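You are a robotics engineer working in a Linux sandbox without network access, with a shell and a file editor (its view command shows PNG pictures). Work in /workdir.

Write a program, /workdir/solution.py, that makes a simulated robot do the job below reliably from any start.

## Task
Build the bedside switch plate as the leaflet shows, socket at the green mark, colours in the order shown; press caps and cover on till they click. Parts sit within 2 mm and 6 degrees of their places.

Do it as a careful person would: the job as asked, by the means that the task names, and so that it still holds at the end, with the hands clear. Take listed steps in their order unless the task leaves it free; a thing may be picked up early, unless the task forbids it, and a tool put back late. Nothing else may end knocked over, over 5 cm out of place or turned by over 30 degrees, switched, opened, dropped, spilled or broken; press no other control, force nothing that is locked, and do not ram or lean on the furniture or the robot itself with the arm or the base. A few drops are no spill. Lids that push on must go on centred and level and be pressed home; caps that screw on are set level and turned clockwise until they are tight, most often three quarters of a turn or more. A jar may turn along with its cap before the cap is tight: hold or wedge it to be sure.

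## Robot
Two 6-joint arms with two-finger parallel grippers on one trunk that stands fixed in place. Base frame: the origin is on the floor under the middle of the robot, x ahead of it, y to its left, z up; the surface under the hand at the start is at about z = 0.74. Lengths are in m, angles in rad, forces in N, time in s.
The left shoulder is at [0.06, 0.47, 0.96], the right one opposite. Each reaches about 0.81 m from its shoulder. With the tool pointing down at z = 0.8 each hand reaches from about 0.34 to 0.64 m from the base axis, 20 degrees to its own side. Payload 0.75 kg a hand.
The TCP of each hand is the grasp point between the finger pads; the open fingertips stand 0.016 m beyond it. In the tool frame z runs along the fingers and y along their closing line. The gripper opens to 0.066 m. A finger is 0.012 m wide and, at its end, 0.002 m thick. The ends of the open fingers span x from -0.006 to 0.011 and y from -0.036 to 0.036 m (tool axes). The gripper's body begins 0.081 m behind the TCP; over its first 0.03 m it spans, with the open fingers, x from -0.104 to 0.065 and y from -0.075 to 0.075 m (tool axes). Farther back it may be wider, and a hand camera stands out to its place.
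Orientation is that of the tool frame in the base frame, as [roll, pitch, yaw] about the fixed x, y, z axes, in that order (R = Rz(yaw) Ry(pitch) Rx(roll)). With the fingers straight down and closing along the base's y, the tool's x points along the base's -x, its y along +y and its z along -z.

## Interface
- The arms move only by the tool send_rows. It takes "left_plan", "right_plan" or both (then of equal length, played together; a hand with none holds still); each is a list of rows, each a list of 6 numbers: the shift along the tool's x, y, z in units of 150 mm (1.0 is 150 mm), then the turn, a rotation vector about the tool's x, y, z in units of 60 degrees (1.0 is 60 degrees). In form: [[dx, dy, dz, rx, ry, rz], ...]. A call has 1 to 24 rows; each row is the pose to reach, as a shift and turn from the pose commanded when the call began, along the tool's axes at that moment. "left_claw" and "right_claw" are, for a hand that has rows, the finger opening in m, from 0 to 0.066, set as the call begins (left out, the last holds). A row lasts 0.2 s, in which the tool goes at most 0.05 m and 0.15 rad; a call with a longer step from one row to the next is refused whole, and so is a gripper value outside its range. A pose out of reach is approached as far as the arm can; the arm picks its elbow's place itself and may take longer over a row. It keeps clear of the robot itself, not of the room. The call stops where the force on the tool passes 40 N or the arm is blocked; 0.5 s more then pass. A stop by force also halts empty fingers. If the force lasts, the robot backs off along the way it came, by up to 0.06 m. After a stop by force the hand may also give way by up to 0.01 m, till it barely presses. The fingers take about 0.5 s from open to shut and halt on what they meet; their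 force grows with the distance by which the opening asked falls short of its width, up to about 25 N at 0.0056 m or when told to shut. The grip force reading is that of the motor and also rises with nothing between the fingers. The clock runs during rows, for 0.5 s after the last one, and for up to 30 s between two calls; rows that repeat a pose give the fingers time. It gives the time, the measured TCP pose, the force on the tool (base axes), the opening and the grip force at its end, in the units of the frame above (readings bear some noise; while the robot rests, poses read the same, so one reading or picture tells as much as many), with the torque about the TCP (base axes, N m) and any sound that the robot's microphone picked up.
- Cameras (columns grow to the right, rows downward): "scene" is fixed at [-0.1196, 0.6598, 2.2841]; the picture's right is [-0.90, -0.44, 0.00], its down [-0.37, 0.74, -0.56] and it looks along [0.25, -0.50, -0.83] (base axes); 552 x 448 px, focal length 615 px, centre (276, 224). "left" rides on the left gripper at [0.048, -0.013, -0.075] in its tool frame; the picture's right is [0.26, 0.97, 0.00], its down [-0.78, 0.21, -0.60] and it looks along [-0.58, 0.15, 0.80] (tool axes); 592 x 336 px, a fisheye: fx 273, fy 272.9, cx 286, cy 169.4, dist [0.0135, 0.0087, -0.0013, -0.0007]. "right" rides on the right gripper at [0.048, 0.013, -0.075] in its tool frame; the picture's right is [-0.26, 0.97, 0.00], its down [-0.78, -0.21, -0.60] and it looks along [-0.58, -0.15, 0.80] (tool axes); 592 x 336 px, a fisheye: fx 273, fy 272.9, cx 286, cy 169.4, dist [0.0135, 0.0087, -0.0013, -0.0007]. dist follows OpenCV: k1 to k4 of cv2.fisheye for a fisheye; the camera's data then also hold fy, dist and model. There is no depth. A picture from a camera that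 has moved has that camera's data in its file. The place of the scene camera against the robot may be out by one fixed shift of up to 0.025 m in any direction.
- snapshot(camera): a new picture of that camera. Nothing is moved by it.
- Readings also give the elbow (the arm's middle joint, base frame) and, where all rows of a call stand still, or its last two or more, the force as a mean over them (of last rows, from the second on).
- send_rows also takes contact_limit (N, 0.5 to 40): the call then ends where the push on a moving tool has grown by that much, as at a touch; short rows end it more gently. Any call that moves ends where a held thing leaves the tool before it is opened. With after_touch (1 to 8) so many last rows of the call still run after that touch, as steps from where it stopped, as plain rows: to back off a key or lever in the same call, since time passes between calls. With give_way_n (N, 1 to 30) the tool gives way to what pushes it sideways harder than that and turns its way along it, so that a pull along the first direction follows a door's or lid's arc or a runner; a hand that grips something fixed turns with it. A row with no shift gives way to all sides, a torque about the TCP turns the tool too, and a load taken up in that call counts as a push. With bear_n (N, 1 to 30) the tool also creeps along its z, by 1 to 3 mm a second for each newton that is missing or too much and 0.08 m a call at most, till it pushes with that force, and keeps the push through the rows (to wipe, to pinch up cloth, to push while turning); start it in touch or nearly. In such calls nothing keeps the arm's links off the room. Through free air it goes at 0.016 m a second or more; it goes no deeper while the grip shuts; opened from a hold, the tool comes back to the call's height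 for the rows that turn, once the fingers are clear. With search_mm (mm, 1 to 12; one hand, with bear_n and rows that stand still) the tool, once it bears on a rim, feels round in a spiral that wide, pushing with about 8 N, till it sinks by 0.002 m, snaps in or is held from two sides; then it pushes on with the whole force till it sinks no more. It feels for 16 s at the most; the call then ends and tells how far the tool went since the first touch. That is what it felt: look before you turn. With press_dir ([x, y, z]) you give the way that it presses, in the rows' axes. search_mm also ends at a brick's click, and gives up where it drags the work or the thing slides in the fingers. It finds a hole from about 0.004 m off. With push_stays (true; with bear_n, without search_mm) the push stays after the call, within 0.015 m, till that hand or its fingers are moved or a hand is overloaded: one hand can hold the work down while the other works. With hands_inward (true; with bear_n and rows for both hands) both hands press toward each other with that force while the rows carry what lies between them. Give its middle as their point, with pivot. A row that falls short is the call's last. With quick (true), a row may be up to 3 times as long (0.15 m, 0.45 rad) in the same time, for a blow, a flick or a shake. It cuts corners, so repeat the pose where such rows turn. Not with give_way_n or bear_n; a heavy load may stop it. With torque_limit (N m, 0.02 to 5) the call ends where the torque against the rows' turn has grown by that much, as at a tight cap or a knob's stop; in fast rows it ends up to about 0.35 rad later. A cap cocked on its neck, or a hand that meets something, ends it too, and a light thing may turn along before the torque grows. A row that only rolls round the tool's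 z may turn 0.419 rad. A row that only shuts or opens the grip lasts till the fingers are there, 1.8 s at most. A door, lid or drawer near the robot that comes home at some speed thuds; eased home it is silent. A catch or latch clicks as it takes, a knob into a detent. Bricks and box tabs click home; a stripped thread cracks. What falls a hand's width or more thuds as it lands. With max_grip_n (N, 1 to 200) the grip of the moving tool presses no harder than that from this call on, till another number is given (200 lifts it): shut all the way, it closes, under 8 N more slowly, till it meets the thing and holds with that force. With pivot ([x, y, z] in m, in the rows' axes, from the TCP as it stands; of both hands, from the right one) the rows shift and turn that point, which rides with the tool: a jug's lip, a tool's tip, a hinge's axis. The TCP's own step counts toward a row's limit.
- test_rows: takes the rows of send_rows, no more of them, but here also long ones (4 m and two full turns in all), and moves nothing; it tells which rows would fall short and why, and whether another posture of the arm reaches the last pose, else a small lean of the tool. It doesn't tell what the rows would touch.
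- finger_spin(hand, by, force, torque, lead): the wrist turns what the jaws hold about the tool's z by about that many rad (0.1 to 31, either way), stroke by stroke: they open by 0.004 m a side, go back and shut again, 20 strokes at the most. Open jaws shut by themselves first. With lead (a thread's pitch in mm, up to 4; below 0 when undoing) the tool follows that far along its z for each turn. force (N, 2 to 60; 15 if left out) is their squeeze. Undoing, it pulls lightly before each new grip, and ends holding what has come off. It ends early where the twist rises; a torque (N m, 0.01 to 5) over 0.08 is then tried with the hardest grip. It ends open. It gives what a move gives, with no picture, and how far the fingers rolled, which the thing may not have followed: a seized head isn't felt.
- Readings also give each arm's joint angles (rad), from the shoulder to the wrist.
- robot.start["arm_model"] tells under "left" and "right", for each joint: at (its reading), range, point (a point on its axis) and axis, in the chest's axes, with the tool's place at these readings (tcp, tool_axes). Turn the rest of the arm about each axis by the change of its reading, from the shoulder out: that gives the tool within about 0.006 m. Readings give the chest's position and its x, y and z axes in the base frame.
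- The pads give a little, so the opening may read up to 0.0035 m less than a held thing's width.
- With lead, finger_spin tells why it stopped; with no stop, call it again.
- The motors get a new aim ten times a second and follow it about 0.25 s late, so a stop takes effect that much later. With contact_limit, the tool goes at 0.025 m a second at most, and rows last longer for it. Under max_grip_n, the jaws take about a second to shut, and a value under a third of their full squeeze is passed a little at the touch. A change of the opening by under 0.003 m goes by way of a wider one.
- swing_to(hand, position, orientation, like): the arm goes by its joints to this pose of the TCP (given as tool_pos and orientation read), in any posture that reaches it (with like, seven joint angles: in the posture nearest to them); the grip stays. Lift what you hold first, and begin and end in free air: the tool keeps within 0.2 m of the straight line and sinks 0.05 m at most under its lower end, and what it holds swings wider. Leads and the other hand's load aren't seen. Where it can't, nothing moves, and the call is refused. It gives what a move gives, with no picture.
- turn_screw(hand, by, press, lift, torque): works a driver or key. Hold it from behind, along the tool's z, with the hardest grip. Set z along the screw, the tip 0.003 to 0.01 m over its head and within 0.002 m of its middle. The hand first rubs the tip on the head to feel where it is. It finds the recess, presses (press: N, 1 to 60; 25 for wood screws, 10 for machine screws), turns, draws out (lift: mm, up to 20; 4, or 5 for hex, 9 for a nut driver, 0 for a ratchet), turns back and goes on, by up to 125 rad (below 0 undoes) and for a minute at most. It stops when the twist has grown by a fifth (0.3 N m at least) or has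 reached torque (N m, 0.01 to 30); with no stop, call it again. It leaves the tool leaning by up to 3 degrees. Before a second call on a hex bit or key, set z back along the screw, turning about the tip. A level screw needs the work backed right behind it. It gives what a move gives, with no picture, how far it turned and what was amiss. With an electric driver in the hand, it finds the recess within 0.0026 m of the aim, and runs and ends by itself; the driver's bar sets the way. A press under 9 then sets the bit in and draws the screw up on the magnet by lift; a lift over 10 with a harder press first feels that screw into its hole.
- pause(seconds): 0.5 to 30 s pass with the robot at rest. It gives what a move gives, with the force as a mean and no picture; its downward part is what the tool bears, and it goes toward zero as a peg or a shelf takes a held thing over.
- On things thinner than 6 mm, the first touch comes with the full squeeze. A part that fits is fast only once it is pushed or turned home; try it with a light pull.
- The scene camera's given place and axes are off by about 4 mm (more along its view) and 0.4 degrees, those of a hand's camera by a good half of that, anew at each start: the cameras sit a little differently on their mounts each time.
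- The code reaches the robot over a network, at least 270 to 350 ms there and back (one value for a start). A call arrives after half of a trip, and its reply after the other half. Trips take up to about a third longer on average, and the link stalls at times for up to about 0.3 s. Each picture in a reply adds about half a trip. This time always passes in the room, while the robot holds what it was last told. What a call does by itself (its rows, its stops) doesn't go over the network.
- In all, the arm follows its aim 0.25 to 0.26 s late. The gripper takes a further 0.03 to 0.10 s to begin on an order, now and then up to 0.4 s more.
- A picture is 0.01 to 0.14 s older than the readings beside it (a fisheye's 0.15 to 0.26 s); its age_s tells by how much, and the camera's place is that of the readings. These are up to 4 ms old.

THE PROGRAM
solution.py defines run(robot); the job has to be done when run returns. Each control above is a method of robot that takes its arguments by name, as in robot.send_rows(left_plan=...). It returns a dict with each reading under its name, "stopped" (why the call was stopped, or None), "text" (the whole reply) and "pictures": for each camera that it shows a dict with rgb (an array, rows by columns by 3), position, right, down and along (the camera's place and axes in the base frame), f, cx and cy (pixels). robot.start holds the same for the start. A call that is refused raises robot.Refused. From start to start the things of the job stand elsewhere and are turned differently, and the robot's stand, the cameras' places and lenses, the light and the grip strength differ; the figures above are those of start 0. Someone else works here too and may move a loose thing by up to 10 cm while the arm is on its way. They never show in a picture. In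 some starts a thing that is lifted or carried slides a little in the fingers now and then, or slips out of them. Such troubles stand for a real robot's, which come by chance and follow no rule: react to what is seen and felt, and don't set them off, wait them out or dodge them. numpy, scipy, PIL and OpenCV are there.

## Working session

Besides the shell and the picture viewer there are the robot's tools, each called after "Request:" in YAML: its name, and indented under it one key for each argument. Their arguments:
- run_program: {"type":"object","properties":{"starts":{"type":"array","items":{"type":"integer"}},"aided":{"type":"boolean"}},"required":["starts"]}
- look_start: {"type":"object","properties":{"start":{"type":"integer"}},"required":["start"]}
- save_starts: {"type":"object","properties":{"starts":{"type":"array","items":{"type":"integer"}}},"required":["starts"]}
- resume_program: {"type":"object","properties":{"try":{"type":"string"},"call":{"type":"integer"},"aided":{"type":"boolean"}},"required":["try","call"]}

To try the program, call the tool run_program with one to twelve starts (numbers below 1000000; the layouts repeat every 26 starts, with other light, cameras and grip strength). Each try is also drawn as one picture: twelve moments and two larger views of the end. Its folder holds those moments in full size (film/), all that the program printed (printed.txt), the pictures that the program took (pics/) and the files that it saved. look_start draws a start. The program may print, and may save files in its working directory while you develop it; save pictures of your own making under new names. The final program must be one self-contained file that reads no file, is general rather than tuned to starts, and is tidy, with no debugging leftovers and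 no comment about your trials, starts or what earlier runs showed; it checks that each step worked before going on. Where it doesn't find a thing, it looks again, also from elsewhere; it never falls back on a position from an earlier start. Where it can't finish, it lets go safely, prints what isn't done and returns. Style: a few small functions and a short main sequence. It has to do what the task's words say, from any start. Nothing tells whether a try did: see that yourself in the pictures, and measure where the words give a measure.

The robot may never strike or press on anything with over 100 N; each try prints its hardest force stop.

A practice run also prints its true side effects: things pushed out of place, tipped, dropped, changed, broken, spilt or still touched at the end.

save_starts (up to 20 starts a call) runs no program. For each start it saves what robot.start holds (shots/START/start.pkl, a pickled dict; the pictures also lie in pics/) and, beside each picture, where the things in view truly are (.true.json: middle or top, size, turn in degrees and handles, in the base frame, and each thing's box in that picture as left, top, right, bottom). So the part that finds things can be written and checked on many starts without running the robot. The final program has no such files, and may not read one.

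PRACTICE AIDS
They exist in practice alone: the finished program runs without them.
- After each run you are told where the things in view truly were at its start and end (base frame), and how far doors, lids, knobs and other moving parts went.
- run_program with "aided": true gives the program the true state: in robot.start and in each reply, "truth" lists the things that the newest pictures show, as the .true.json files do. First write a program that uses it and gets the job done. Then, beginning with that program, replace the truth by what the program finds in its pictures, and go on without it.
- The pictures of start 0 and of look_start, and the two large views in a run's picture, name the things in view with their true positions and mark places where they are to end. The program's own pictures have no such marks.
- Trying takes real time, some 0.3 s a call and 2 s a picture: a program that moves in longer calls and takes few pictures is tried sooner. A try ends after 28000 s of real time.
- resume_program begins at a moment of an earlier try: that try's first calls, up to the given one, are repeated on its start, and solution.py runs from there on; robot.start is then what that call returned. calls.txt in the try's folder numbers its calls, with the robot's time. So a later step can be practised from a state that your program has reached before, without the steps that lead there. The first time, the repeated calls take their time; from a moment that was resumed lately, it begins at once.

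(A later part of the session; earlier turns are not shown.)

```bash
cd /workdir && cat dev/p1_base.py dev/p2_shapes.py
```

```text
"""Builds the bedside switch plate: grid frame, modules, caps and cover.

Every thing is a wire model that is fitted to the edges in the hand cameras'
pictures. The back box is the landmark on which both arms calibrate themselves.
The right hand assembles; the left one brings it the modules it cannot reach.
"""
from dataclasses import dataclass
from functools import cached_property
from itertools import product

import cv2
import numpy as np
from scipy.spatial.transform import Rotation

MM, DEG = 1e-3, np.pi / 180
TABLE_Z = 0.74
inv, norm = np.linalg.inv, np.linalg.norm


class Trouble(Exception):
    """A step did not work out."""


# ---------------------------------------------------------------- poses (4 x 4)

def pose(position=(0, 0, 0), turn=(0, 0, 0)):
    result = np.eye(4)
    result[:3, :3] = Rotation.from_rotvec(turn).as_matrix()
    result[:3, 3] = position
    return result


def placed(position, axes):
    return pose(position, Rotation.from_matrix(np.transpose(axes)).as_rotvec())


def shift(x=0.0, y=0.0, z=0.0):
    """A translation given in millimetres."""
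    return pose(np.array([x, y, z]) * MM)


def raised(frame, millimetres):
    return shift(z=millimetres) @ frame


def on_table(frame):
    return frame[2, 3] < TABLE_Z + 0.02


def spin(angle):
    return pose(turn=(0, 0, angle))


def yaw_of(frame):
    return np.arctan2(frame[1, 0], frame[0, 0])


def apply(frame, points):
    return points @ frame[:3, :3].T + frame[:3, 3]


def gap(start, end):
    """Shift and rotation vector, in base axes, that lead from one pose to another."""
    turn = Rotation.from_matrix(end[:3, :3] @ start[:3, :3].T).as_rotvec()
    return np.r_[end[:3, 3] - start[:3, 3], turn]


def times_near(frame, others):
    """How many of the other poses are much the same as this one."""
    return sum(norm(gap(frame, other) / np.repeat([0.018, 20 * DEG], 3)) < 1 for other in others)


def about(centre, twist):
    """The motion that turns about a point and then shifts."""
    return pose(centre + twist[:3], twist[3:]) @ pose(-centre)


def nudged(frame, twist):
    return about(frame[:3, 3], twist) @ frame


def between(start, end, step, turn_step):
    """Poses on the straight way to end, no farther apart than the given steps."""
    twist = gap(start, end)
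    count = int(max(norm(twist[:3]) / step, norm(twist[3:]) / turn_step)) + 1
    return [nudged(start, twist * i / count) for i in range(1, count + 1)]


def doubt(millimetres, degrees, axes=np.eye(4)):
    """Covariance of a pose, from its standard deviations along the given axes."""
    turn = np.kron(np.eye(2), axes[:3, :3])
    spread = np.r_[np.ones(3) * millimetres * MM, np.ones(3) * degrees * DEG]
    return turn @ np.diag(spread ** 2) @ turn.T


# ---------------------------------------------------------------- the parts
# Sizes are in mm. A part's origin is the middle of its underside; x runs along
# the row of modules, away from the socket, and y away from the green mark.

def block(half_x, half_y, bottom, top, x=0.0, y=0.0):
    return np.array([[x - half_x, x + half_x], [y - half_y, y + half_y], [bottom, top]])


def loop(corners):
    return list(zip(corners, np.roll(corners, -1, axis=0)))


def outline(solid, level=1):
    """The edges round a block's top (level 1) or underside (level 0)."""
    x, y, z = solid
    return loop([(x[i], y[j], z[level]) for i, j in ((0, 0), (1, 0), (1, 1), (0, 1))])


def wire(solid):
    low, high = outline(solid, 0), outline(solid, 1)
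    return low + high + [(a[0], b[0]) for a, b in zip(low, high)]


def ring(x, y, z, radius):
    return loop([(x + 1.08 * radius * np.cos(a), y + 1.08 * radius * np.sin(a), z)
                 for a in np.arange(8) * np.pi / 4])


class Shape:
    """Blocks that hide what lies behind them, and points along the edges that show."""

    def __init__(self, solids, lines, step=2.0):
        self.solids = np.array(solids).reshape(-1, 3, 2) * MM
        points, tangents = [], []
        for a, b in np.array(lines, float):
            count = max(1, round(norm(b - a) / step))
            points += [a + (b - a) * (i + 0.5) / count for i in range(count)]
            tangents += [(b - a) / norm(b - a)] * count
        self.points, self.tangents = np.array(points) * MM, np.array(tangents)
        self.half = self.solids[:, :2, 1].max(0, initial=0)
        self.height = self.solids[:, 2, 1].max(initial=0)


PITCH = 22.2
BOX_TOP, FRAME_TOP, FLANGE_FOOT, FLANGE_TOP, CAP_TOP, REST_TOP = 52.0, 5.0, 24.5, 26.5, 12.0, 12.0
PRINT_TOP = CAP_TOP + 0.25
GREEN_MARK = block(23.8, 7, 12, 14, -67.5, -53.6)


def box_shape():
    body, board = block(113.9, 39.1, 12, BOX_TOP), block(136, 62.1, 0, 12)
    lines = wire(body) + outline(board) + outline(GREEN_MARK) + outline(block(94.9, 36.3, 0, BOX_TOP))
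    for x in (-126, 126):
        lines += ring(x, -52.1, 13.4, 4.1) + ring(x, 52.1, 13.4, 4.1)
    return Shape([body, board], lines, 3.0)


def frame_shape():
    plate = block(115, 40, 0, FRAME_TOP)
    lines = outline(plate) + ring(-104, 0, FRAME_TOP, 2.5) + ring(104, 0, FRAME_TOP, 2.5)
    ribs = np.array([-4, -2, -1, 0, 1, 2, 3, 4]) * PITCH
    for a, b in zip(ribs, ribs[1:]):
        lines += outline(block((b - a) / 2 - 0.9, 20.5, 0, FRAME_TOP, (a + b) / 2))
    return Shape([plate], lines, 3.0)


def module_shape(extra):
    body = block(9.6 + extra, 19.8, 0.8, FLANGE_FOOT)
    flange = block(10.9 + extra, 22.05, FLANGE_FOOT, FLANGE_TOP)
    boss = block(6.9 + extra, 14.85, FLANGE_TOP, 34.2)
    return Shape([body, flange, boss], wire(body) + outline(flange) + wire(boss))


def cap_shape(extra, marks):
    body = block(10.4 + extra, 21.8, 0, CAP_TOP)
    return Shape([body], wire(body) + marks)


def cover_shape():
    solids = [solid for side in (-1, 1) for solid in (
        block(119, 10.4, 4, 10, 0, 34.2 * side), block(119, 9, 0, 10, 0, 35 * side), block(13.5, 44, 4, 10, 105.5 * side))]
    lower = outline(block(89.9, 23.9, 0, 0))[::2] + outline(block(90.9, 23.5, 0, 4))[1::2]
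    return Shape(solids, outline(block(119.5, 44.7, 0, 10)) + outline(block(89.9, 23.5, 0, 10)) + lower, 3.0)


def sheet_shape():
    """The leaflet with its panels and its picture from above, from the middle of its foot."""
    sheet = block(212, 152, -2, 0, 0, 152)
    lines = outline(sheet) + outline(block(70.5, 33.5, 0, 0, 130.5, 44)) + outline(block(62.5, 24, 0, 0, 130.5, 44))
    lines += [((-203, y, 0), (203, y, 0)) for y in (97, 186)] + [((51, 8, 0), (51, 97, 0))]
    lines += [((x, low, 0), (x, 275, 0)) for x, low in ((-203, 8), (-101.5, 8), (0, 97), (101.5, 97), (203, 97))]
    return Shape([sheet], lines, 6.0)


def finger_corners(opening, side):
    """Corners of a finger's outline as its camera sees it, in tool axes (mm)."""
    corners = np.array([(-22.4, 5.55, -40), (-2.05, -0.05, 16.6), (7.55, -0.05, 16.6),
                        (7.55, 2.6, 16.6), (15.05, 18, -20)])
    return (corners + (0, opening / MM / 2, 0)) * (1, side, 1)


def fingers_shape(opening):
    fingers = [finger_corners(opening, side) for side in (-1, 1)]
    return Shape([], [corners[i:i + 2] for corners in fingers for i in (0, 1, 3)], 1.0)


BOX, FRAME, COVER, SHEET = box_shape(), frame_shape(), cover_shape(), sheet_shape()
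SHEET_WITH_MARGIN = Shape([block(230, 170, -2, 18, 0, 152)], [])
REST = [(Shape([bar], wire(bar)), shift(x, 0, -REST_TOP))
        for x, bar in ((-94, block(6, 50, 0, REST_TOP)), (0, block(94, 6, 0, 4)), (94, block(6, 50, 0, REST_TOP)))]


@dataclass(eq=False)
class Part:
    name: str
    shape: Shape
    seat: np.ndarray          # its place, from the box
    entry: np.ndarray         # its pose, from its place, as it meets what it fits on
    stroke: tuple             # its last way in the fingers once it has entered (mm)
    pinch: np.ndarray         # the block that the fingers grip
    tint: tuple = (1, 1, 1)   # its hue beside the table's
    dark: bool = False
    symbol: tuple = ()        # spots (x, y) on its top that stand out from it
    clicks: bool = False
    pose: np.ndarray = None
    stand: np.ndarray = None  # where it last stood on the table
    lost: np.ndarray = None   # where it was before it slipped out of the hand or went missing
    seated: bool = False
    mistaken: tuple = ()      # poses at which it was sought in vain
    tried: tuple = ()         # tool poses at which it was reached for

    @property
    def plate(self):
        return self.shape in (FRAME, COVER)

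    @property
    def may_lean(self):
        return self.plate and self.lost is not None

    def doubt(self, frame, millimetres, degrees):
        """Covariance of a guess at its pose."""
        height, roll, pitch = (1.5 * millimetres, 2 * degrees, degrees) if self.may_lean else (0.7, 0.3, 0.3)
        return doubt((millimetres, millimetres, height), (roll, pitch, degrees), frame)

    def lose(self, frame):
        self.pose, self.lost = None, frame


def module(name, slot, wide=0, **looks):
    extra = wide * PITCH / 2
    return Part(name, module_shape(extra), shift(slot * PITCH, 0, BOX_TOP + FRAME_TOP - FLANGE_FOOT),
                shift(z=FLANGE_FOOT), (0, 0, -5), block(10.9 + extra, 22.05, 13, FLANGE_TOP), **looks)


def cap(name, slot, wide=0, rings=(), marks=(), **looks):
    extra, foot = wide * PITCH / 2, BOX_TOP + FRAME_TOP + FLANGE_TOP - FLANGE_FOOT
    marks = [*marks, *(line for x, y, radius in rings for line in ring(x, y, PRINT_TOP, radius))]
    return Part(name, cap_shape(extra, marks), shift(slot * PITCH, 0, foot),
                shift(z=8), (0, 0, 0), block(10.4 + extra, 21.8, 2, CAP_TOP), clicks=True, **looks)


def leaflet():
    """The parts in the order of the leaflet's steps."""
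    black = dict(dark=True, symbol=((0, -4.6), (0, 4.6)), rings=((0, -4.6, 3), (0, 4.6, 3)))
    holes = [(x, y, radius + rim) for x, y, radius in ((0, 11.7, 3.4), (-10.6, -9.2, 2.3), (10.6, -9.2, 2.3))
             for rim in (0, 1.5)]
    blade = np.array([(0, 0, PRINT_TOP), (7.2, -3.1, PRINT_TOP), (7.2, 3.1, PRINT_TOP)])
    fan = [line for quarter in range(4) for line in loop(apply(spin(quarter * np.pi / 2), blade))]
    corner_first = shift(2.5, -21.9, 24) @ pose(turn=(-10 * DEG, 3 * DEG, 0)) @ shift(y=23.9)
    return [
        Part("grid frame", FRAME, shift(z=BOX_TOP), shift(z=7), (0, 0, -7), block(PITCH + 0.9, 20, -5.5, FRAME_TOP)),
        module("socket module", -3, wide=1, dark=True),
        *[module("switch module", slot - 1.5, tint=(1, 0.95, 0.77)) for slot in range(5)],
        module("lamp module", 3.5, tint=(1, 0.77, 0.1)),
        cap("socket face", -3, wide=1, dark=True, rings=holes),
        cap("red rocker", -1.5, tint=(1, 0.2, 0.1), rings=((0, 0, 4.3), (0, 0, 5.8))),
        cap("black rocker", -0.5, **black),
        cap("white rocker", 0.5, tint=(1, 0.98, 0.88), symbol=((0, 0),), rings=((0, 0, 2.3),)),
        cap("blue rocker", 1.5, tint=(0.14, 0.51, 1), marks=fan),
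        cap("black rocker", 2.5, **black),
        cap("orange lens", 3.5, tint=(1, 0.51, 0.05)),
        Part("cover plate", COVER, shift(z=BOX_TOP + FRAME_TOP), corner_first, (-6.5, -5.5, 0),
             block(20, 10.6, 0, 10, 0, -34.1), dark=True, clicks=True),
    ]
```

```bash
cd /workdir && cat dev/p3_view.py dev/p4_arm.py
```

```text
# ---------------------------------------------------------------- seeing

def hidden(points, eye, shape, frame, margin):
    """Which points have a solid of the shape, grown by the margin, before them."""
    back = inv(frame)
    start = apply(back, points)[:, None]
    way = apply(back, eye) - start + 1e-12
    low = (shape.solids[:, :, 0] - margin - start) / way
    high = (shape.solids[:, :, 1] + margin - start) / way
    return (np.minimum(low, high).max(2).clip(0) < np.maximum(low, high).min(2)).any(1)


class View:
    """One picture of a hand camera, with the camera's pose."""

    def __init__(self, picture, camera):
        self.camera = camera
        self.image = cv2.GaussianBlur(picture["rgb"].astype(np.float32), (0, 0), 0.7)
        self.focal = np.array([picture["f"], picture["fy"]])
        self.centre = np.array([picture["cx"], picture["cy"]]) - 0.5
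        self.lens = np.r_[picture["dist"][::-1], 1.0]
        self.free = np.zeros(self.image.shape[:2], np.float32)
        cv2.circle(self.free, tuple(self.centre.astype(int)), int(1.07 * picture["f"]), 1, -1)
        self.free[:3] = self.free[-3:] = self.free[:, :3] = self.free[:, -3:] = 0
        self.unclaimed = np.ones_like(self.free)

    def project(self, points):
        local = apply(inv(self.camera), points)
        radius = norm(local[..., :2], axis=-1, keepdims=True) + 1e-12
        angle = np.minimum(np.arctan2(radius, local[..., 2:]), 1.7)
        bent = angle * np.polyval(self.lens, angle ** 2)
        return self.centre + self.focal * local[..., :2] * bent / radius

    @staticmethod
    def sample(image, pixels, how=cv2.INTER_CUBIC):
        grid = pixels.astype(np.float32).reshape(len(pixels), -1, 2)
        values = cv2.remap(image, grid, None, how, borderMode=cv2.BORDER_REPLICATE)
        return values.reshape(pixels.shape[:-1] + image.shape[2:])

    def shows(self, points):
        return self.sample(self.free, self.project(points), cv2.INTER_NEAREST) > 0

    def mask_fingers(self, tool, opening):
        for side in (-1, 1):
            outward = np.array([0, opening / MM / 2, 0])
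            root = (np.array([(-33, 8, -70), (-25, 38, -70), (19, 27, -40)]) + outward) * (1, side, 1)
            knuckle = np.array([(x, y, z) for y in (13, 40) for x, z in
                                ((-30, -75), (14, -36), (22, -38), (27, -45), (26, -56), (5, -72))])
            for corners in (np.vstack([finger_corners(opening, side), root]),
                            (knuckle + outward) * (1, side, 1)):
                cloud = np.linspace(corners[:, None], corners[None], 5).reshape(-1, 3)
                hull = cv2.convexHull(self.project(apply(tool, cloud * MM)).round().astype(np.int32))
                cv2.fillConvexPoly(self.free, hull, 0)
                cv2.polylines(self.free, [hull], True, 0, 5)

    def visible(self, things, blockers=()):
        """Edge points and directions of the (shape, pose) pairs that nothing hides."""
        points = np.vstack([apply(frame, shape.points) for shape, frame in things])
        tangents = np.vstack([shape.tangents @ frame[:3, :3].T for shape, frame in things])
        seen = self.shows(points)
        for group, margin in ((things, -0.1 * MM), (blockers, 1.5 * MM)):
            for shape, frame in group:
                seen[seen] = ~hidden(points[seen], self.camera[:3, 3], shape, frame, margin)
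        return points[seen], tangents[seen]

    def claim(self, things, blockers):
        """Keep the edges of known things out of later fits."""
        points, tangents = self.visible(things, blockers)
        strokes = self.project(np.stack([points - 1.5 * MM * tangents, points + 1.5 * MM * tangents], 1))
        cv2.polylines(self.unclaimed, list(strokes.round().astype(np.int32)), False, 0, 3)

    def edges_across(self, pixels, alongs, normals, reach):
        """For every half pixel along each normal: the nearest edge's offset and weight."""
        steps = np.arange(-reach - 1, reach + 1.25, 0.5)
        line = pixels[:, None] + steps[:, None] * normals[:, None]
        profile = np.mean([self.sample(self.image, line + aside * alongs[:, None]) for aside in range(-2, 3)], axis=0)
        slope = norm(profile[:, 2:] - profile[:, :-2], axis=2)
        before, here, after = slope[:, :-2], slope[:, 1:-1], slope[:, 2:]
        contrast = here / (0.38 * profile[:, 2:-2].mean(2) + 22)
        peak = (here > before) & (here >= after) & (contrast > 0.025)
        offset = steps[2:-2] + 0.25 * np.clip((before - after) / (before - 2 * here + after - 1e-6), -1, 1)
        weight = peak * contrast ** 2 / (contrast ** 2 + 0.06 ** 2)
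        weight *= self.sample(self.unclaimed, line[:, 2:-2], cv2.INTER_NEAREST)
        index = np.arange(peak.shape[1])
        below = np.maximum.accumulate(np.where(peak, index, -999), axis=1)
        above = np.minimum.accumulate(np.where(peak, index, 999)[:, ::-1], axis=1)[:, ::-1]
        nearest = np.where(index - below < above - index, below, above).clip(0, index[-1])
        return np.take_along_axis(offset, nearest, 1), np.take_along_axis(weight, nearest, 1)

    def align(self, things, centre, covariance, blockers=(), starts=80):
        """The motion about centre that lays the things' edges on the picture's.

        Returns it as a twist, with the share of edges that match and the
        information matrix of the fit.
        """
        twist, prior = np.zeros(6), inv(covariance)
        scatter = np.random.default_rng(0).normal(size=(starts, 6)) @ np.linalg.cholesky(covariance).T
        scatter[0] = 0
        for guesses, widths in ((scatter, (4, 3, 2, 1.5, 1, 1, 0.7)),
                                (scatter[:starts // 4 + 1] * 0.2, (2, 1.5, 1, 0.7, 0.7)),
                                (scatter[:1] * 0, (0.7, 0.7, 0.7))):
            motion = about(centre, twist)
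            points, tangents = self.visible([(shape, motion @ frame) for shape, frame in things], blockers)
            if len(points) < 20:
                return np.zeros(6), 0.0, np.zeros((6, 6))
            pixels = self.project(points)
            flow = np.stack([self.project(points + d * 1e-5) - pixels for d in np.eye(3)], 2) / 1e-5
            alongs = np.einsum("nij,nj->ni", flow, tangents) * MM
            normals = alongs[:, ::-1] * (1, -1) / norm(alongs, axis=1, keepdims=True)
            push = np.einsum("ni,nij->nj", normals, flow)
            jacobian = np.hstack([push, np.cross(points - centre - twist[:3], push)])
            squares = (jacobian[:, :, None] * jacobian[:, None]).reshape(-1, 36)
            reach = int(min(60, np.abs(guesses @ jacobian.T).max() + 5))
            offsets, weights = self.edges_across(pixels, alongs, normals, reach)
            rows = np.arange(len(points))
            for width in widths:
                moved = guesses @ jacobian.T
                columns = (2 * (moved + reach)).round().astype(int).clip(0, 4 * reach)
                miss = offsets[rows, columns] - moved
                trust = weights[rows, columns] * np.exp(-0.5 * (miss / width) ** 2)
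                information = (trust @ squares).reshape(-1, 6, 6)
                pull = (trust * miss) @ jacobian - (twist + guesses) @ prior
                guesses = guesses + np.linalg.solve(information + prior, pull[..., None])[..., 0]
            total = twist + guesses
            best = np.argmax(trust.sum(1) - 0.5 * ((total @ prior) * total).sum(1))
            twist = total[best]
        return twist, trust[best].mean(), information[best]

    def fit(self, shape, frame, covariance, blockers=(), centre=None, starts=80):
        """A thing's pose, refined from a guess, and how well it matches."""
        centre = frame[:3, 3] if centre is None else centre
        twist, match, _ = self.align([(shape, frame)], centre, covariance, blockers, starts)
        return about(centre, twist) @ frame, match

    @cached_property
    def white(self):
        """The colour of the lit table."""
        pixels = self.image[::4, ::4][self.free[::4, ::4] > 0]
        order = np.argsort(pixels.sum(1))
        return pixels[order[int(0.7 * len(order)):int(0.9 * len(order))]].mean(0)

    def colours(self, points):
        """The colours at those points that the picture shows, beside the table's."""
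        return (self.sample(self.image, self.project(points))[self.shows(points)] + 4) / (self.white + 4)

    def candidates(self, shape, foot, count):
        """Likely poses of a shape that stands level at a height, best first."""
        cell = (3 if shape.half[0] > 0.05 else 1.5) * MM
        span, middle = np.arange(-120, 120) * cell, self.camera[:3, 3] + 0.12 * self.camera[:3, 2]
        ground = np.dstack(np.meshgrid(middle[0] + span, middle[1] + span))
        level = (np.abs(shape.tangents[:, 2]) < 0.1) & (shape.points[:, 2] > 0.75 * shape.points[:, 2].max())
        size = int(norm(shape.points[level, :2], axis=1).max() / cell) + 2
        layers = {}
        for height in np.unique(shape.points[level, 2]):
            plane = np.dstack([ground, np.full(ground.shape[:2], foot + height)])
            flat = self.sample(self.image, self.project(plane))
            dy, dx = np.gradient(flat, axis=(0, 1)) / (0.25 * flat.mean(2, keepdims=True) + 55)
            grain = ((dx + 1j * dy) ** 2).sum(2)
            grain *= self.shows(plane) / (np.abs(grain) + 0.06 ** 2)
            layers[height] = [cv2.GaussianBlur(part.astype(np.float32), (0, 0), 0.8)
                              for part in (grain.real, grain.imag)]
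        yaws = np.arange(-np.pi, 0, 2.2 / size)
        scores = np.zeros((len(yaws),) + ground.shape[:2], np.float32)
        for score, yaw in zip(scores, yaws):
            for height, layer in layers.items():
                chosen = level & (shape.points[:, 2] == height)
                x, y, _ = (apply(spin(yaw), shape.points[chosen]) / cell).round().astype(int).T + size
                expected = -(apply(spin(yaw), shape.tangents[chosen]) @ (1, 1j, 0)) ** 2
                for part, values in zip(layer, (expected.real, expected.imag)):
                    kernel = np.zeros((2 * size + 1,) * 2, np.float32)
                    np.add.at(kernel, (y, x), values / level.sum())
                    score += cv2.filter2D(part, -1, kernel, borderType=cv2.BORDER_CONSTANT)
        top = scores.max(0)
        peaks = np.argwhere((top == cv2.dilate(top, np.ones((9, 9)))) & (top > 0.08))
        peaks = sorted(map(tuple, peaks), key=lambda at: -top[at])[:count]
        return [pose((*ground[at], foot), (0, 0, yaws[scores[:, at[0], at[1]].argmax()])) for at in peaks]



# ---------------------------------------------------------------- the arms

JOINTS = [0, 1, 3, 4, 5, 6]                      # the third reading is no joint
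STRETCHED = 0.35                                 # the elbow is never straighter than this
TIPS = shift(2.7, 0, 16.6)                       # between the fingertips, from the TCP
LEAD = np.array([[-2.5, -38, -13, -3, -4, -4],    # how far a joint's aim has to be ahead of it,
                 [2.5, -2, 2, 3, 4, 4]]) / 1000  # going down and going up


def grip(x, y, z, yaw=0.0, lean=0.0):
    """The tool's pose with its fingertips at a point (mm), coming from above."""
    return shift(x, y, z) @ spin(yaw) @ pose(turn=(np.pi, 0, 0)) @ pose(turn=(0, -lean, 0)) @ inv(TIPS)


def hand_points(opening):
    """Points on the outside of the hand, in tool axes: fingers, rail, cameras and wrist."""
    reach = opening / 2
    rims = [(-2, 7.5, reach + 3, 16), (-5, 9, reach + 7, 6), (-15, 15, reach + 18, -20), (-27, 27, reach + 40, -45),
            (-30, 30, 75, -81), (45, 65, 28, -62), (-104, -65, 25, -81), (-104, 45, 35, -130), (-40, 40, 40, -200)]
    return np.array([(x, y, z) for back, front, wide, z in rims
                     for x in np.linspace(back, front, 2 + int(front - back) // 30) for y in (-wide, wide)]) * MM


class Chain:
    """An arm's kinematics."""

    def __init__(self, model, chest):
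        self.zero, self.limits, pivots, axes = (np.array(model[key])[JOINTS]
                                                for key in ("at", "range", "point", "axis"))
        self.pivots, self.axes = pivots + chest, axes / norm(axes, axis=1, keepdims=True)
        self.home = placed(np.add(model["tcp"], chest), model["tool_axes"])

    def forward(self, joints):
        """The tool's pose and its Jacobian."""
        link, pivots, axes = np.eye(4), [], []
        turns = Rotation.from_rotvec(self.axes * (joints - self.zero)[:, None]).as_matrix()
        for pivot, axis, turn in zip(self.pivots, self.axes, turns):
            pivots.append(apply(link, pivot))
            axes.append(link[:3, :3] @ axis)
            link[:3, 3], link[:3, :3] = apply(link, pivot - turn @ pivot), link[:3, :3] @ turn
        tool = link @ self.home
        return tool, np.hstack([np.cross(axes, tool[:3, 3] - pivots), axes]).T

    def solve(self, target, joints):
        """Joint angles near the given ones for a pose, or None."""
        weights = np.repeat([1, 0.2], 3)
        for _ in range(30):
            tool, jacobian = self.forward(joints)
            miss, slope = gap(tool, target) * weights, jacobian.T * weights
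            if norm(miss) < 2e-6:
                inside = np.abs(joints - self.limits.mean(1)) < np.ptp(self.limits, axis=1) / 2 - 0.005
                return joints if inside.all() else None
            joints = joints + np.linalg.solve(slope @ slope.T + 0.3 * (miss @ miss) * np.eye(6), slope @ miss)
            joints[2] = max(joints[2], STRETCHED)
        return None


class Arm:
    """An arm that makes up for its joints' friction and for the errors of its readings."""

    def __init__(self, robot, side):
        self.robot, self.side = robot, side
        self.chain = Chain(robot.start["arm_model"][side], robot.start["chest position"])
        self.error = np.zeros(9)                 # of the six joints and of the shoulder's place
        self.spread = np.diag([0.04, 0.015, 0.015, 0.04, 0.04, 0.03, 0.02, 0.01, 0.006]) ** 2
        self.lead = LEAD.copy()
        self.mounts, self.mount, self.aim = [], None, None
        self.load, self.held = None, None        # the part in hand, and its pose from the tool
        self.clicked = self.popped = False       # whether something was heard to snap in, or to come loose
        self.read(robot.start)

    def listen(self, reply):
        self.clicked |= "snap" in reply["text"]
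        self.popped |= "pop" in reply["text"]

    def read(self, reply):
        self.reply, self.opening = reply, reply[f"{self.side}_opening"]
        self.listen(reply)
        turn = Rotation.from_euler("xyz", reply[f"{self.side}_orientation"])
        self.reading = pose(reply[f"{self.side}_tool_pos"], turn.as_rotvec())
        coarse = np.array(reply[f"{self.side}_joint angles"])[JOINTS]
        exact = self.chain.solve(self.reading, coarse)
        self.joints = coarse if exact is None else exact

    @property
    def tool(self):
        return pose(self.error[6:]) @ self.chain.forward(self.joints + self.error[:6])[0]

    def joints_for(self, target, near=None):
        near = self.joints * (1, 1, 1, 0, 1, 0) if near is None else near
        joints = self.chain.solve(pose(-self.error[6:]) @ target, near + self.error[:6])
        return None if joints is None else joints - self.error[:6]

    def slack(self, *targets):
        """How far the joints keep from the ends of their ways at these poses; 0 out of reach."""
        least = np.inf
        for target in targets:
            joints = self.joints_for(target)
            if joints is None:
                return 0
            least = min(least, joints[2] - STRETCHED, 2 * joints[4] - 0.4, 5 * np.abs(self.chain.limits.T - joints).min())
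        return least

    def drawn_in(self, target):
        """The pose, brought as far toward the shoulder as the arm needs."""
        inward = np.r_[(self.chain.pivots[1] - target[:3, 3])[:2], 0, 0, 0, 0]
        nearer = (nudged(target, inward * share) for share in np.arange(0, 0.2, 0.01))
        return next((at for at in nearer if self.slack(at) > 0.05), target)

    def route(self, start, end):
        """Poses on a straight line, turned so that the wrist's joints move evenly; none out of reach."""
        first, last = self.joints_for(start, self.joints), self.joints_for(end)
        if first is None or last is None:
            return []
        count = int(max(norm(gap(start, end)[:3]) / 0.028, np.abs(last - first).max() / 0.11)) + 2
        way = []
        for joints, place in zip(np.linspace(first, last, count) + self.error[:6],
                                 np.linspace(start[:3, 3], end[:3, 3], count) - self.error[6:]):
            for _ in range(5):
                tool, jacobian = self.chain.forward(joints)
                joints[:3] += np.linalg.solve(jacobian[:3, :3], place - tool[:3, 3]).clip(-0.3, 0.3)
                joints[2] = max(joints[2], STRETCHED + 0.03)
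            way.append(pose(self.error[6:]) @ tool)
        return way

    def anchor(self):
        """Make the commanded pose a known one; for free air only."""
        aim = self.chain.forward(self.joints + self.lead.mean(0))[0]
        self.read(self.robot.swing_to(
            hand=self.side, position=aim[:3, 3].tolist(), like=list(self.reply[f"{self.side}_joint angles"]),
            orientation=Rotation.from_matrix(aim[:3, :3]).as_euler("xyz").tolist()))
        self.aim = aim

    def send(self, aims, opening=None):
        """Command these poses in turn; raises Trouble where the robot stops short."""
        ways = zip([self.aim] + aims, aims)
        aims = [aim for start, end in ways for aim in between(start, end, 0.048, 0.145)]
        for first in range(0, len(aims), 24):
            batch = aims[first:first + 24]
            rows = [gap(np.eye(4), inv(self.aim) @ aim) / np.repeat([0.15, 60 * DEG], 3) for aim in batch]
            order = {f"{self.side}_plan": np.array(rows).tolist()}
            if opening is not None and not first:
                order[f"{self.side}_claw"] = opening
            self.read(self.robot.send_rows(**order))
            self.aim = batch[-1]
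            if self.reply["stopped"] or "out of reach" in self.reply["text"]:
                self.aim = self.reading
                raise Trouble(f"the {self.side} arm stopped: {self.reply['stopped'] or 'out of reach'}")

    def fingers(self, millimetres):
        self.send([self.aim] * 3, millimetres * MM)

    def move(self, *targets, step=0.03, opening=None, free=True):
        """Go straight through the poses, each joint led by what its friction takes."""
        joints, aims, sense = self.joints, [], np.zeros(6)
        ways = zip((self.tool,) + targets, targets)
        way = [at for start, end in ways for at in between(start, end, step, 4 * step)]
        last = gap(way[-1], ([self.tool] + way)[-2])
        if norm(last[:3]) > 0.006:
            way[-1:] = [nudged(way[-1], last * rest) for rest in (0.4, 0.1, 0)]
        for target in way:
            ahead = self.joints_for(target, joints)
            if ahead is None:
                raise Trouble(f"out of the {self.side} arm's reach")
            sense = np.clip(sense + (ahead - joints) / 0.001, -1, 1)
            joints = ahead
            lead = self.lead.mean(0) + sense * (self.lead[1] - self.lead[0]) / 2
            aims.append(self.chain.forward(joints + lead)[0])
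        self.send(aims + aims[-1:], None if opening is None else opening * MM)
        if free:
            self.lead += [sense == -1, sense == 1] * np.clip(0.6 * (joints - self.joints), -0.008, 0.008)

    def look(self, landmarks=(), blockers=()):
        """A new view; the landmarks in it correct the arm's idea of where it is."""
        reply = self.robot.snapshot(camera=self.side)
        picture = reply["pictures"][self.side]
        self.listen(reply)
        told = inv(self.reading) @ placed(picture["position"], [picture[key] for key in ("right", "down", "along")])
        view = View(picture, told)
        if self.opening > 0.035 and len(self.mounts) < 12:
            fingers, match = view.fit(fingers_shape(self.opening), np.eye(4),
                                      doubt((1.2, 1.2, 3), 0.15, told), centre=told[:3, 3])
            if match > 0.6:
                self.mounts.append(gap(told, inv(fingers) @ told))
        self.mount = nudged(told, np.median(self.mounts or [np.zeros(6)], axis=0))
        view.camera = self.tool @ self.mount
        view.mask_fingers(self.tool, self.opening)
        if landmarks:
            self.calibrate(view, landmarks, blockers)
        return view

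    def calibrate(self, view, landmarks, blockers=(), seen=None):
        """One step of a Kalman filter on the errors of the readings.

        With seen, the first landmark is taken to appear at that pose.
        """
        self.spread += np.diag(np.repeat([0.001, 0.002, 0.0004], 3)) ** 2
        effect = np.hstack([self.chain.forward(self.joints + self.error[:6])[1], np.eye(6, 3)])
        link, tool = self.spread @ effect.T, self.tool
        if seen is None:
            twist, match, information = view.align(landmarks, tool[:3, 3], effect @ link, blockers)
            noise = 20 * inv(information + np.eye(6)) + doubt(0.3, 0.1)
        else:
            twist, match, noise = -gap(tool, landmarks[0][1] @ inv(seen) @ tool), 1, doubt(5, 1.5)
        if match > 0.45:
            self.error -= link @ np.linalg.solve(effect @ link, twist)
            self.spread -= link @ inv(effect @ link + noise) @ link.T
            self.spread = (self.spread + self.spread.T) / 2
            view.camera = self.tool @ self.mount
        return match
```

```bash
cd /workdir && cat dev/p5_find.py; cat dev/build.sh dev/hooks.py dev/m3.py tmp/dry.py; cat dev/mkres.py
```

```text
# ---------------------------------------------------------------- finding things

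def likeness(view, part, frame):
    """How much the hue, shade and symbol at a pose are the part's, from 0 to 1."""
    middle = np.array([0, 0, part.shape.height / 2])
    inside = view.colours(apply(frame, middle + 0.8 * (part.shape.points - middle)))
    if part.shape is FRAME or len(inside) < 20:
        return 1
    least_glare = np.argsort(inside.min(1))[len(inside) // 6:len(inside) // 3]
    body = inside[least_glare].mean(0)
    shade = body.max()
    hue = np.abs(body / shade - part.tint).max() * min(1, shade / 0.4)
    faults = [hue / 0.42, (shade - 0.17) / 0.27] if part.dark else [hue / 0.29, (0.3 - shade) / 0.19]
    if part.symbol:
        spots = view.colours(apply(frame, np.array([(x * MM, y * MM, part.shape.height) for x, y in part.symbol])))
        faults += list(1 - np.abs(np.log(spots.sum(1) / body.sum())) / 0.8)
    return np.exp(-np.sum(np.clip(faults, 0, None) ** 4))


def judge(views, part, frame):
    """How much better the part matches at a place than beside it in the nearest views, and its pose."""
    points = apply(frame, part.shape.points)
    views = [view for view in views if view.shows(points).mean() > (0.5 if part.plate else 0.75)]
    views, scores = sorted(views, key=lambda view: norm(gap(view.camera, frame)[:3]))[:4], []
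    narrow, wide = doubt((1.3, 1.3, 0.7), (0.3, 0.3, 1)), part.doubt(frame, 2.5, 4)
    for view in views[:2] * part.may_lean:
        frame, _ = max((view.fit(part.shape, frame @ pose(turn=(roll, 0, 0)), 2 * wide) for roll in (-0.3, 0, 0.3)),
                       key=lambda fit: fit[1])
    for view in views:
        fitted, match = view.fit(part.shape, frame, narrow if scores else wide, starts=30)
        frame = frame if scores else fitted
        scores.append(match * likeness(view, part, fitted))
        if scores[0] < 0.1:
            break
    score = sum(scores) / max(1.5, len(scores) + 0.2)
    if score < 0.38:
        return 0, frame
    clutter = [view.fit(part.shape, frame @ shift(x, y), narrow, starts=10)[1]
               for view in views[:2] for x, y in ((22, 0), (-22, 0), (0, 22), (0, -22))]
    return score - 0.7 * np.mean(clutter), frame


def sightings(views, part):
    """Where the views show a thing like the part: scores and poses."""
    guesses = []
    for view, level in product(views, (3, 16, 32, BOX_TOP + 10) if part.may_lean else [part.plate * REST_TOP]):
        for guess in view.candidates(part.shape, TABLE_Z + level * MM, 4 if part.plate else 20):
            if not any(norm(gap(guess, other) * (1, 1, 1, 0, 0, 0.015)) < 0.004 for other in guesses):
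                guesses.append(guess)
    return [found for found in (judge(views, part, guess) for guess in guesses) if found[0] > 0.19]


def clearance(points, things):
    """How far the points keep from the things, each taken as a block down to the table."""
    least = np.full(points.shape[:-1], np.inf)
    for shape, frame in things:
        local = apply(inv(frame), points)
        beside = (np.abs(local[..., :2]) - shape.half).max(-1)
        least = np.minimum(least, np.maximum(beside, local[..., 2] - shape.height))
    return least.min(-1)


def box_in(view):
    """The pose that fits the back box with its green mark best, and how well."""
    best = None, 0
    for seen in view.candidates(BOX, TABLE_Z, 4):
        for wide in (14, 5):
            fits = [view.fit(BOX, seen @ shift(x, y), doubt(0.7 * wide, 3), starts=150)
                    for x in (-wide, 0, wide) for y in (-wide, 0, wide)]
            seen, match = max(fits, key=lambda fit: fit[1] * (fit[0][2, 2] > np.cos(9 * DEG)))
        marks = view.colours(apply(seen, np.linspace(*GREEN_MARK.T, 9) * MM))
        if match > best[1] and any(green > 1.05 * max(red, blue) for red, green, blue in marks):
            best = seen, match
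    return best


def find_box(arm, stations):
    """Where the arm sees the back box, and the view."""
    for station in stations:
        arm.move(station, step=0.04, opening=66)
        view = arm.look()
        seen, match = box_in(view)
        if match > 0.65:
            return seen, view
    raise Trouble(f"the {arm.side} hand does not see the back box")


def find_sheet(views, box):
    """The leaflet that leans somewhere behind the box, as a list of obstacles."""
    best, most = [], 0.4
    for x in range(-160, 161, 16):
        guesses = [box @ shift(x, y) @ spin(yaw) @ pose(turn=(62 * DEG, 0, 0))
                   for y in range(90, 180, 17) for yaw in (-0.15, -0.05, 0.05, 0.15)]
        frame, _ = max((views[0].fit(SHEET, guess, doubt((7, 7, 0.5), (0.2, 0.4, 2.5)), [(BOX, box)])
                        for guess in guesses), key=lambda fit: fit[1])
        match = np.mean([view.fit(SHEET, frame, doubt((4, 4, 1), (0.2, 0.5, 1)), [(BOX, box)])[1] for view in views])
        if match > most:
            best, most = [(SHEET_WITH_MARGIN, frame)], match
    return best


#!/bin/bash
# build.sh final | build.sh NAME (dev main dev/NAME.py)
cd /workdir
cat dev/p[1-9]_*.py > tmp/all.py
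if [ "$1" = final ]; then cp tmp/all.py solution.py; else cat tmp/all.py dev/rec.py dev/hooks.py dev/$1.py > solution.py; echo "run=recorded(run)" >> solution.py; fi
python3 -m py_compile solution.py && wc -l solution.py

def _fn(name,fn):
    orig=globals()[name]; globals()[name]=lambda *a,**k: fn(orig,*a,**k)
LAST={};DATA=[];FITS=[]
def _fit(o,s,shape,frame,*a,**k):
    r=o(s,shape,frame,*a,**k); FITS.append(r); return r
_wrap(View,'fit',_fit)
def _look2(o,s,*a,**k):
    v=o(s,*a,**k); FITS.clear()
    DATA.append(dict(kind='look',call=v.n,side=s.side,camera=v.camera,tool=s.tool,opening=s.opening,box=B.box,
        parts=[(p.pose,p.seated) for p in B.parts],error=s.error.copy())); return v
_wrap(Arm,'look',_look2)
def _after(name):
    def f(o,bench,*a,**k):
        arm=next((x for x in a if isinstance(x,Arm)),bench.right);part=next((x for x in a if isinstance(x,Part)),arm.load)
        prior=part.pose;held=arm.held;n=len(DATA)
        try: return o(bench,*a,**k)
        finally:
          if len(DATA)>n and FITS:
            if name=='track': prior=arm.tool@held
            if name=='check_seated': prior=bench.box@part.seat
            r=max(FITS,key=lambda r:r[1]+(r[0] is part.pose))
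            if name=='track': r=max(FITS[-3:],key=lambda f:f[1]-14*norm(gap(prior,f[0])[:3]))
            DATA[-1].update(kind=name,part=bench.parts.index(part),prior=prior,result=r,args=[x for x in a if np.isscalar(x)])
            log(name,'%.2f '%r[1]+fmt(gap(np.eye(4),inv(prior)@r[0])*U))
    return f
for n,m in (('locate','locate'),('track','track'),('inspect','check_seated')): _fn(n,_after(m))
def _pick(o,b,part,arm,hold,width):
    log('PICK',part.name,arm.side,fmt(gap(np.eye(4),part.pose)*U,0),'z',fmt((part.pose@hold)[:3,2],3),width); return o(b,part,arm,hold,width)
_fn('pick',_pick)
def _survey(o,b,*a,**k):
    t=time.time(); n=len(DATA); r=o(b,*a,**k)
    for d in DATA[n:]: d.update(kind='survey',group=n)
    log('SURVEY','%.0fs'%(time.time()-t),'; '.join(p.name[:8]+fmt(gap(np.eye(4),p.pose)[[0,1,5]]*U[[0,1,5]],0) for p in b.parts if p.pose is not None and not p.seated)); return r
_fn('survey',_survey)
def _tr(o,s,*a):
    log('TROUBLE',*a); o(s,*a)
_wrap(Trouble,'__init__',_tr)
def _bi(o,s,*a):
    global B
    B=s; o(s,*a)
_wrap(Bench,'__init__',_bi)
def _dump(o,s):
    o(s); pickle.dump(DATA,open('data.pkl','wb'))
_wrap(Rec,'dump',_dump)

def _rec(o,b):
    if b.busy.load:
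        for c in (b.busy.side,'scene'):
            REC.snapshot(camera=c);DATA.append(dict(kind='extra'))
    log('NOTE recover');return o(b)
_fn('recover',_rec)
def _po(o,b,part,*a):
    n=len(REC.calls);c=b.right.clicked;r=o(b,part,*a);log('NOTE','p%d%d%d'%(c,r,(len(REC.calls)-n)//3));return r
_fn('press_on',_po)
def _si(o,views,part,*a):
    r=o(views,part,*a);log('SIGHT',part.name,' '.join('%d'%(100*s)+fmt(gap(np.eye(4),f)[[0,1,5]]*U[[0,1,5]],0) for s,f in sorted(r,key=lambda r:-r[0])[:14]));return r
_fn('sightings',_si)
def _fs(o,views,box):
    r=o(views,box);log('SHEET',r and fmt(np.r_[(inv(box)@r[0][1])[:2,3]*1e3,yaw_of(inv(box)@r[0][1])/DEG],0));return r
_fn('find_sheet',_fs)
def _run(o,robot):
    o(robot);REC.snapshot(camera='scene') if type(REC.robot).__name__!='Offline' else 0
_fn('run',_run)
# dry run with a kinematic stand-in and stubbed vision: finds crashes and reach problems
import sys;sys.path.insert(0,'dev')
from replay import *
import time
for s in sys.argv[1:]:
    G=load();globals().update({k:v for k,v in G.items() if k!='__name__'})
    R=Offline.__new__(Offline);R.start=pickle.load(open(f'shots/{s}/start.pkl','rb'));R.log=[];R.i=0;R.fake=True;R.last=dict(R.start,stopped=None,text='');R.pics=dict(R.start['pictures']);R.aim={}
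    T={}
    for f in glob.glob(f'shots/{s}/pics/*.true.json'):
        d=json.load(open(f));d=d if isinstance(d,list) else d.get('things',d)
        for t in d:
            if 'centre' in t: T[(t['name'],tuple(np.round(t['centre'],3)))]=t
    bx=[t['centre'][0]+.08 for t in T.values() if t['name']=='blue dispenser pump head'];box=pose((.535 if int(s) in (3,12) else .485,-.19,.74),(0,0,-np.pi/2))
    sh={0:(-15,144,-1),1:(56,114,-6),2:(-71,118,-1),3:(30,150,0),4:(46,107,8),5:(-113,139,1),6:(-17,106,-7),7:(22,146,3),8:(-31,107,2),9:(119,132,7),10:(70,105,-9),11:(25,116,-1),12:(-111,105,-1),13:(31,120,-2),14:(87,101,-7),15:(-39,130,-6),16:(73,113,-11),17:(85,130,7),18:(14,106,-4),19:(-14,131,-5)}[int(s)]
    G['find_sheet']=lambda *a:[(SHEET_WITH_MARGIN,box@shift(*sh[:2])@spin(sh[2]*DEG)@pose(turn=(62*DEG,0,0)))]
    G['sightings']=lambda v,p,*a,**k:[(.8,pose((*t['centre'][:2],.74+.012*p.plate),(0,0,t['yaw']*DEG))) for t in T.values() if p.name in t['name']]
    def fb(arm,st): arm.move(st[0],opening=66);return box,arm.look()
    G['find_box']=fb;G['likeness']=lambda *a:1
    View.align=lambda s,*a,**k:(np.zeros(6),.8,np.eye(6)*1e7);View.candidates=lambda *a,**k:[];View.mask_fingers=lambda *a:0
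    CL=[];W=[0];op=G['pick']
    def pk(b,part,arm,hold,width): W[0]=width;return op(b,part,arm,hold,width)
    G['pick']=pk
    def send(s,aims,opening=None):
        for a in aims:
            j=s.chain.solve(a,s.joints)
            if j is not None: CL.append((clearance(apply(s.chain.forward(j-s.lead.mean(0))[0],hand_points(s.opening*1e3)),[(SHEET,G['find_sheet']()[0][1])]),sum(p.seated for p in G['B'].parts)))
            if j is None: G['log']('NOTE aim unreachable',s.side,a[:3,3])
            else: s.joints=j
        s.joints=s.joints-s.lead.mean(0);s.aim=aims[-1];s.reply=dict(s.reply,text='heard: snap')
        s.clicked=True
        if opening is not None: s.opening=opening or (W[0]-1.2)*MM
    Arm.send=send;Arm.read=(lambda o:lambda s,r:None if getattr(s,'aim',None) is not None else o(s,r))(Arm.read)
    t0=time.time();G['run'](R);L=G['LOGL']
    print(s,'%ds'%(time.time()-t0),'cl%d@%d'%(min(CL)[0]*1e3,min(CL)[1]),sum(p.seated for p in G['B'].parts),' '.join(l.split(' [')[0].split()[-1][0]+'%d'%round(np.degrees(np.arccos(-float(l.split('] ')[-2].split()[-1])))) for l in L if ' PICK' in l),[l[5:] for l in L if 'TROUBLE' in l or 'NOTE a' in l][:4],flush=True)
    if 'Traceback' in L[-1]: print('\n'.join(l for l in L[-1].split('During')[0].split('\n') if '^' not in l)[-700:])
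    if os.environ.get('V'):
        i=[k for k,l in enumerate(L) if 'PICK '+os.environ['V'] in l][0]
        for l in [l for l in L[i:i+44] if ' cal ' not in l and 'locate' not in l and 'track' not in l]: print(l.split('miss')[0][4:])
        print(' '.join('%d'%(c*1e3) for c,n in CL if n==12)[:400])
# mkres.py RUN CALL BODY.py -> solution.py that restores the bench at that (snapshot) call and runs body(bench)
import sys,pickle,base64,os,numpy as np
from scipy.spatial.transform import Rotation
run,call,body=sys.argv[1],int(sys.argv[2]),sys.argv[3]
D=pickle.load(open(f'runs/{run}/data.pkl','rb'));st,calls=pickle.load(open(f'runs/{run}/log.pkl','rb'))
D=[d for d in D if d.get('call',1e9)<=call];S={'parts':D[-1]['parts'],'box':D[-1]['box'],'model':st['arm_model'],'next':[c[:2] for c in calls[call:call+40]]}
S['stand']=[next((d['parts'][i][0] for d in D if d['parts'][i][0] is not None),None) for i in range(16)]
for sd in('left','right'):
    d=[d for d in D if d['side']==sd][-1]
    for n,k,r in calls[:call]:
        if n=='swing_to' and k['hand']==sd: p,R=np.array(k['position']),Rotation.from_euler('xyz',k['orientation'])
        if sd+'_plan' in k: w=np.array(k[sd+'_plan'][-1]);p,R=p+R.apply(w[:3]*.15),R*Rotation.from_rotvec(w[3:]*np.pi/3)
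    S[sd]=(d['error'],np.linalg.inv(d['tool'])@d['camera'],p,R.as_rotvec())
S['load']=(D[-1]['part'],np.linalg.inv(D[-1]['tool'])@D[-1]['result'][0]) if D[-1]['kind']=='track' else None
open('dev/_r.py','w').write(open('dev/m3.py').read()+f'''
import base64
S=pickle.loads(base64.b64decode({base64.b64encode(pickle.dumps(S))!r}))
def run(robot):
    robot.start=dict(robot.start,arm_model=S['model'],**{{k:v for k,v in robot.pause(seconds=.5).items() if k!='pictures'}})
    b=Bench(robot);b.box=S['box'];b.fixed=[(BOX,b.box)];b.busy=b.right
    for p,(a,s),st in zip(b.parts,S['parts'],S['stand']): p.pose,p.seated,p.stand=a,s,st
    for arm in(b.left,b.right):
        arm.error,mount,p,r=S[arm.side];arm.aim=pose(p,r);arm.spread=np.diag(np.repeat([.002,.003,.001],3))**2
    arm=b.right;arm.look();arm.mounts=[gap(arm.mount if not arm.mounts else nudged(arm.mount,-arm.mounts[0]),mount)]*12
    if S['load']: arm.load,arm.held=b.parts[S['load'][0]],S['load'][1]
    body(b)
def peek(names=('cover plate',),cam='right'):
    r=REC.snapshot(camera=cam);DATA.append(dict(kind='extra'))
    log('PEEK',[(t['name'][:5],t['centre'],t.get('yaw'),t.get('tilt'),t.get('foot_top_z')) for t in r.get('truth') or [] if t['name'] in names])
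'''+open(body).read())
os.system('dev/build.sh _r')
```

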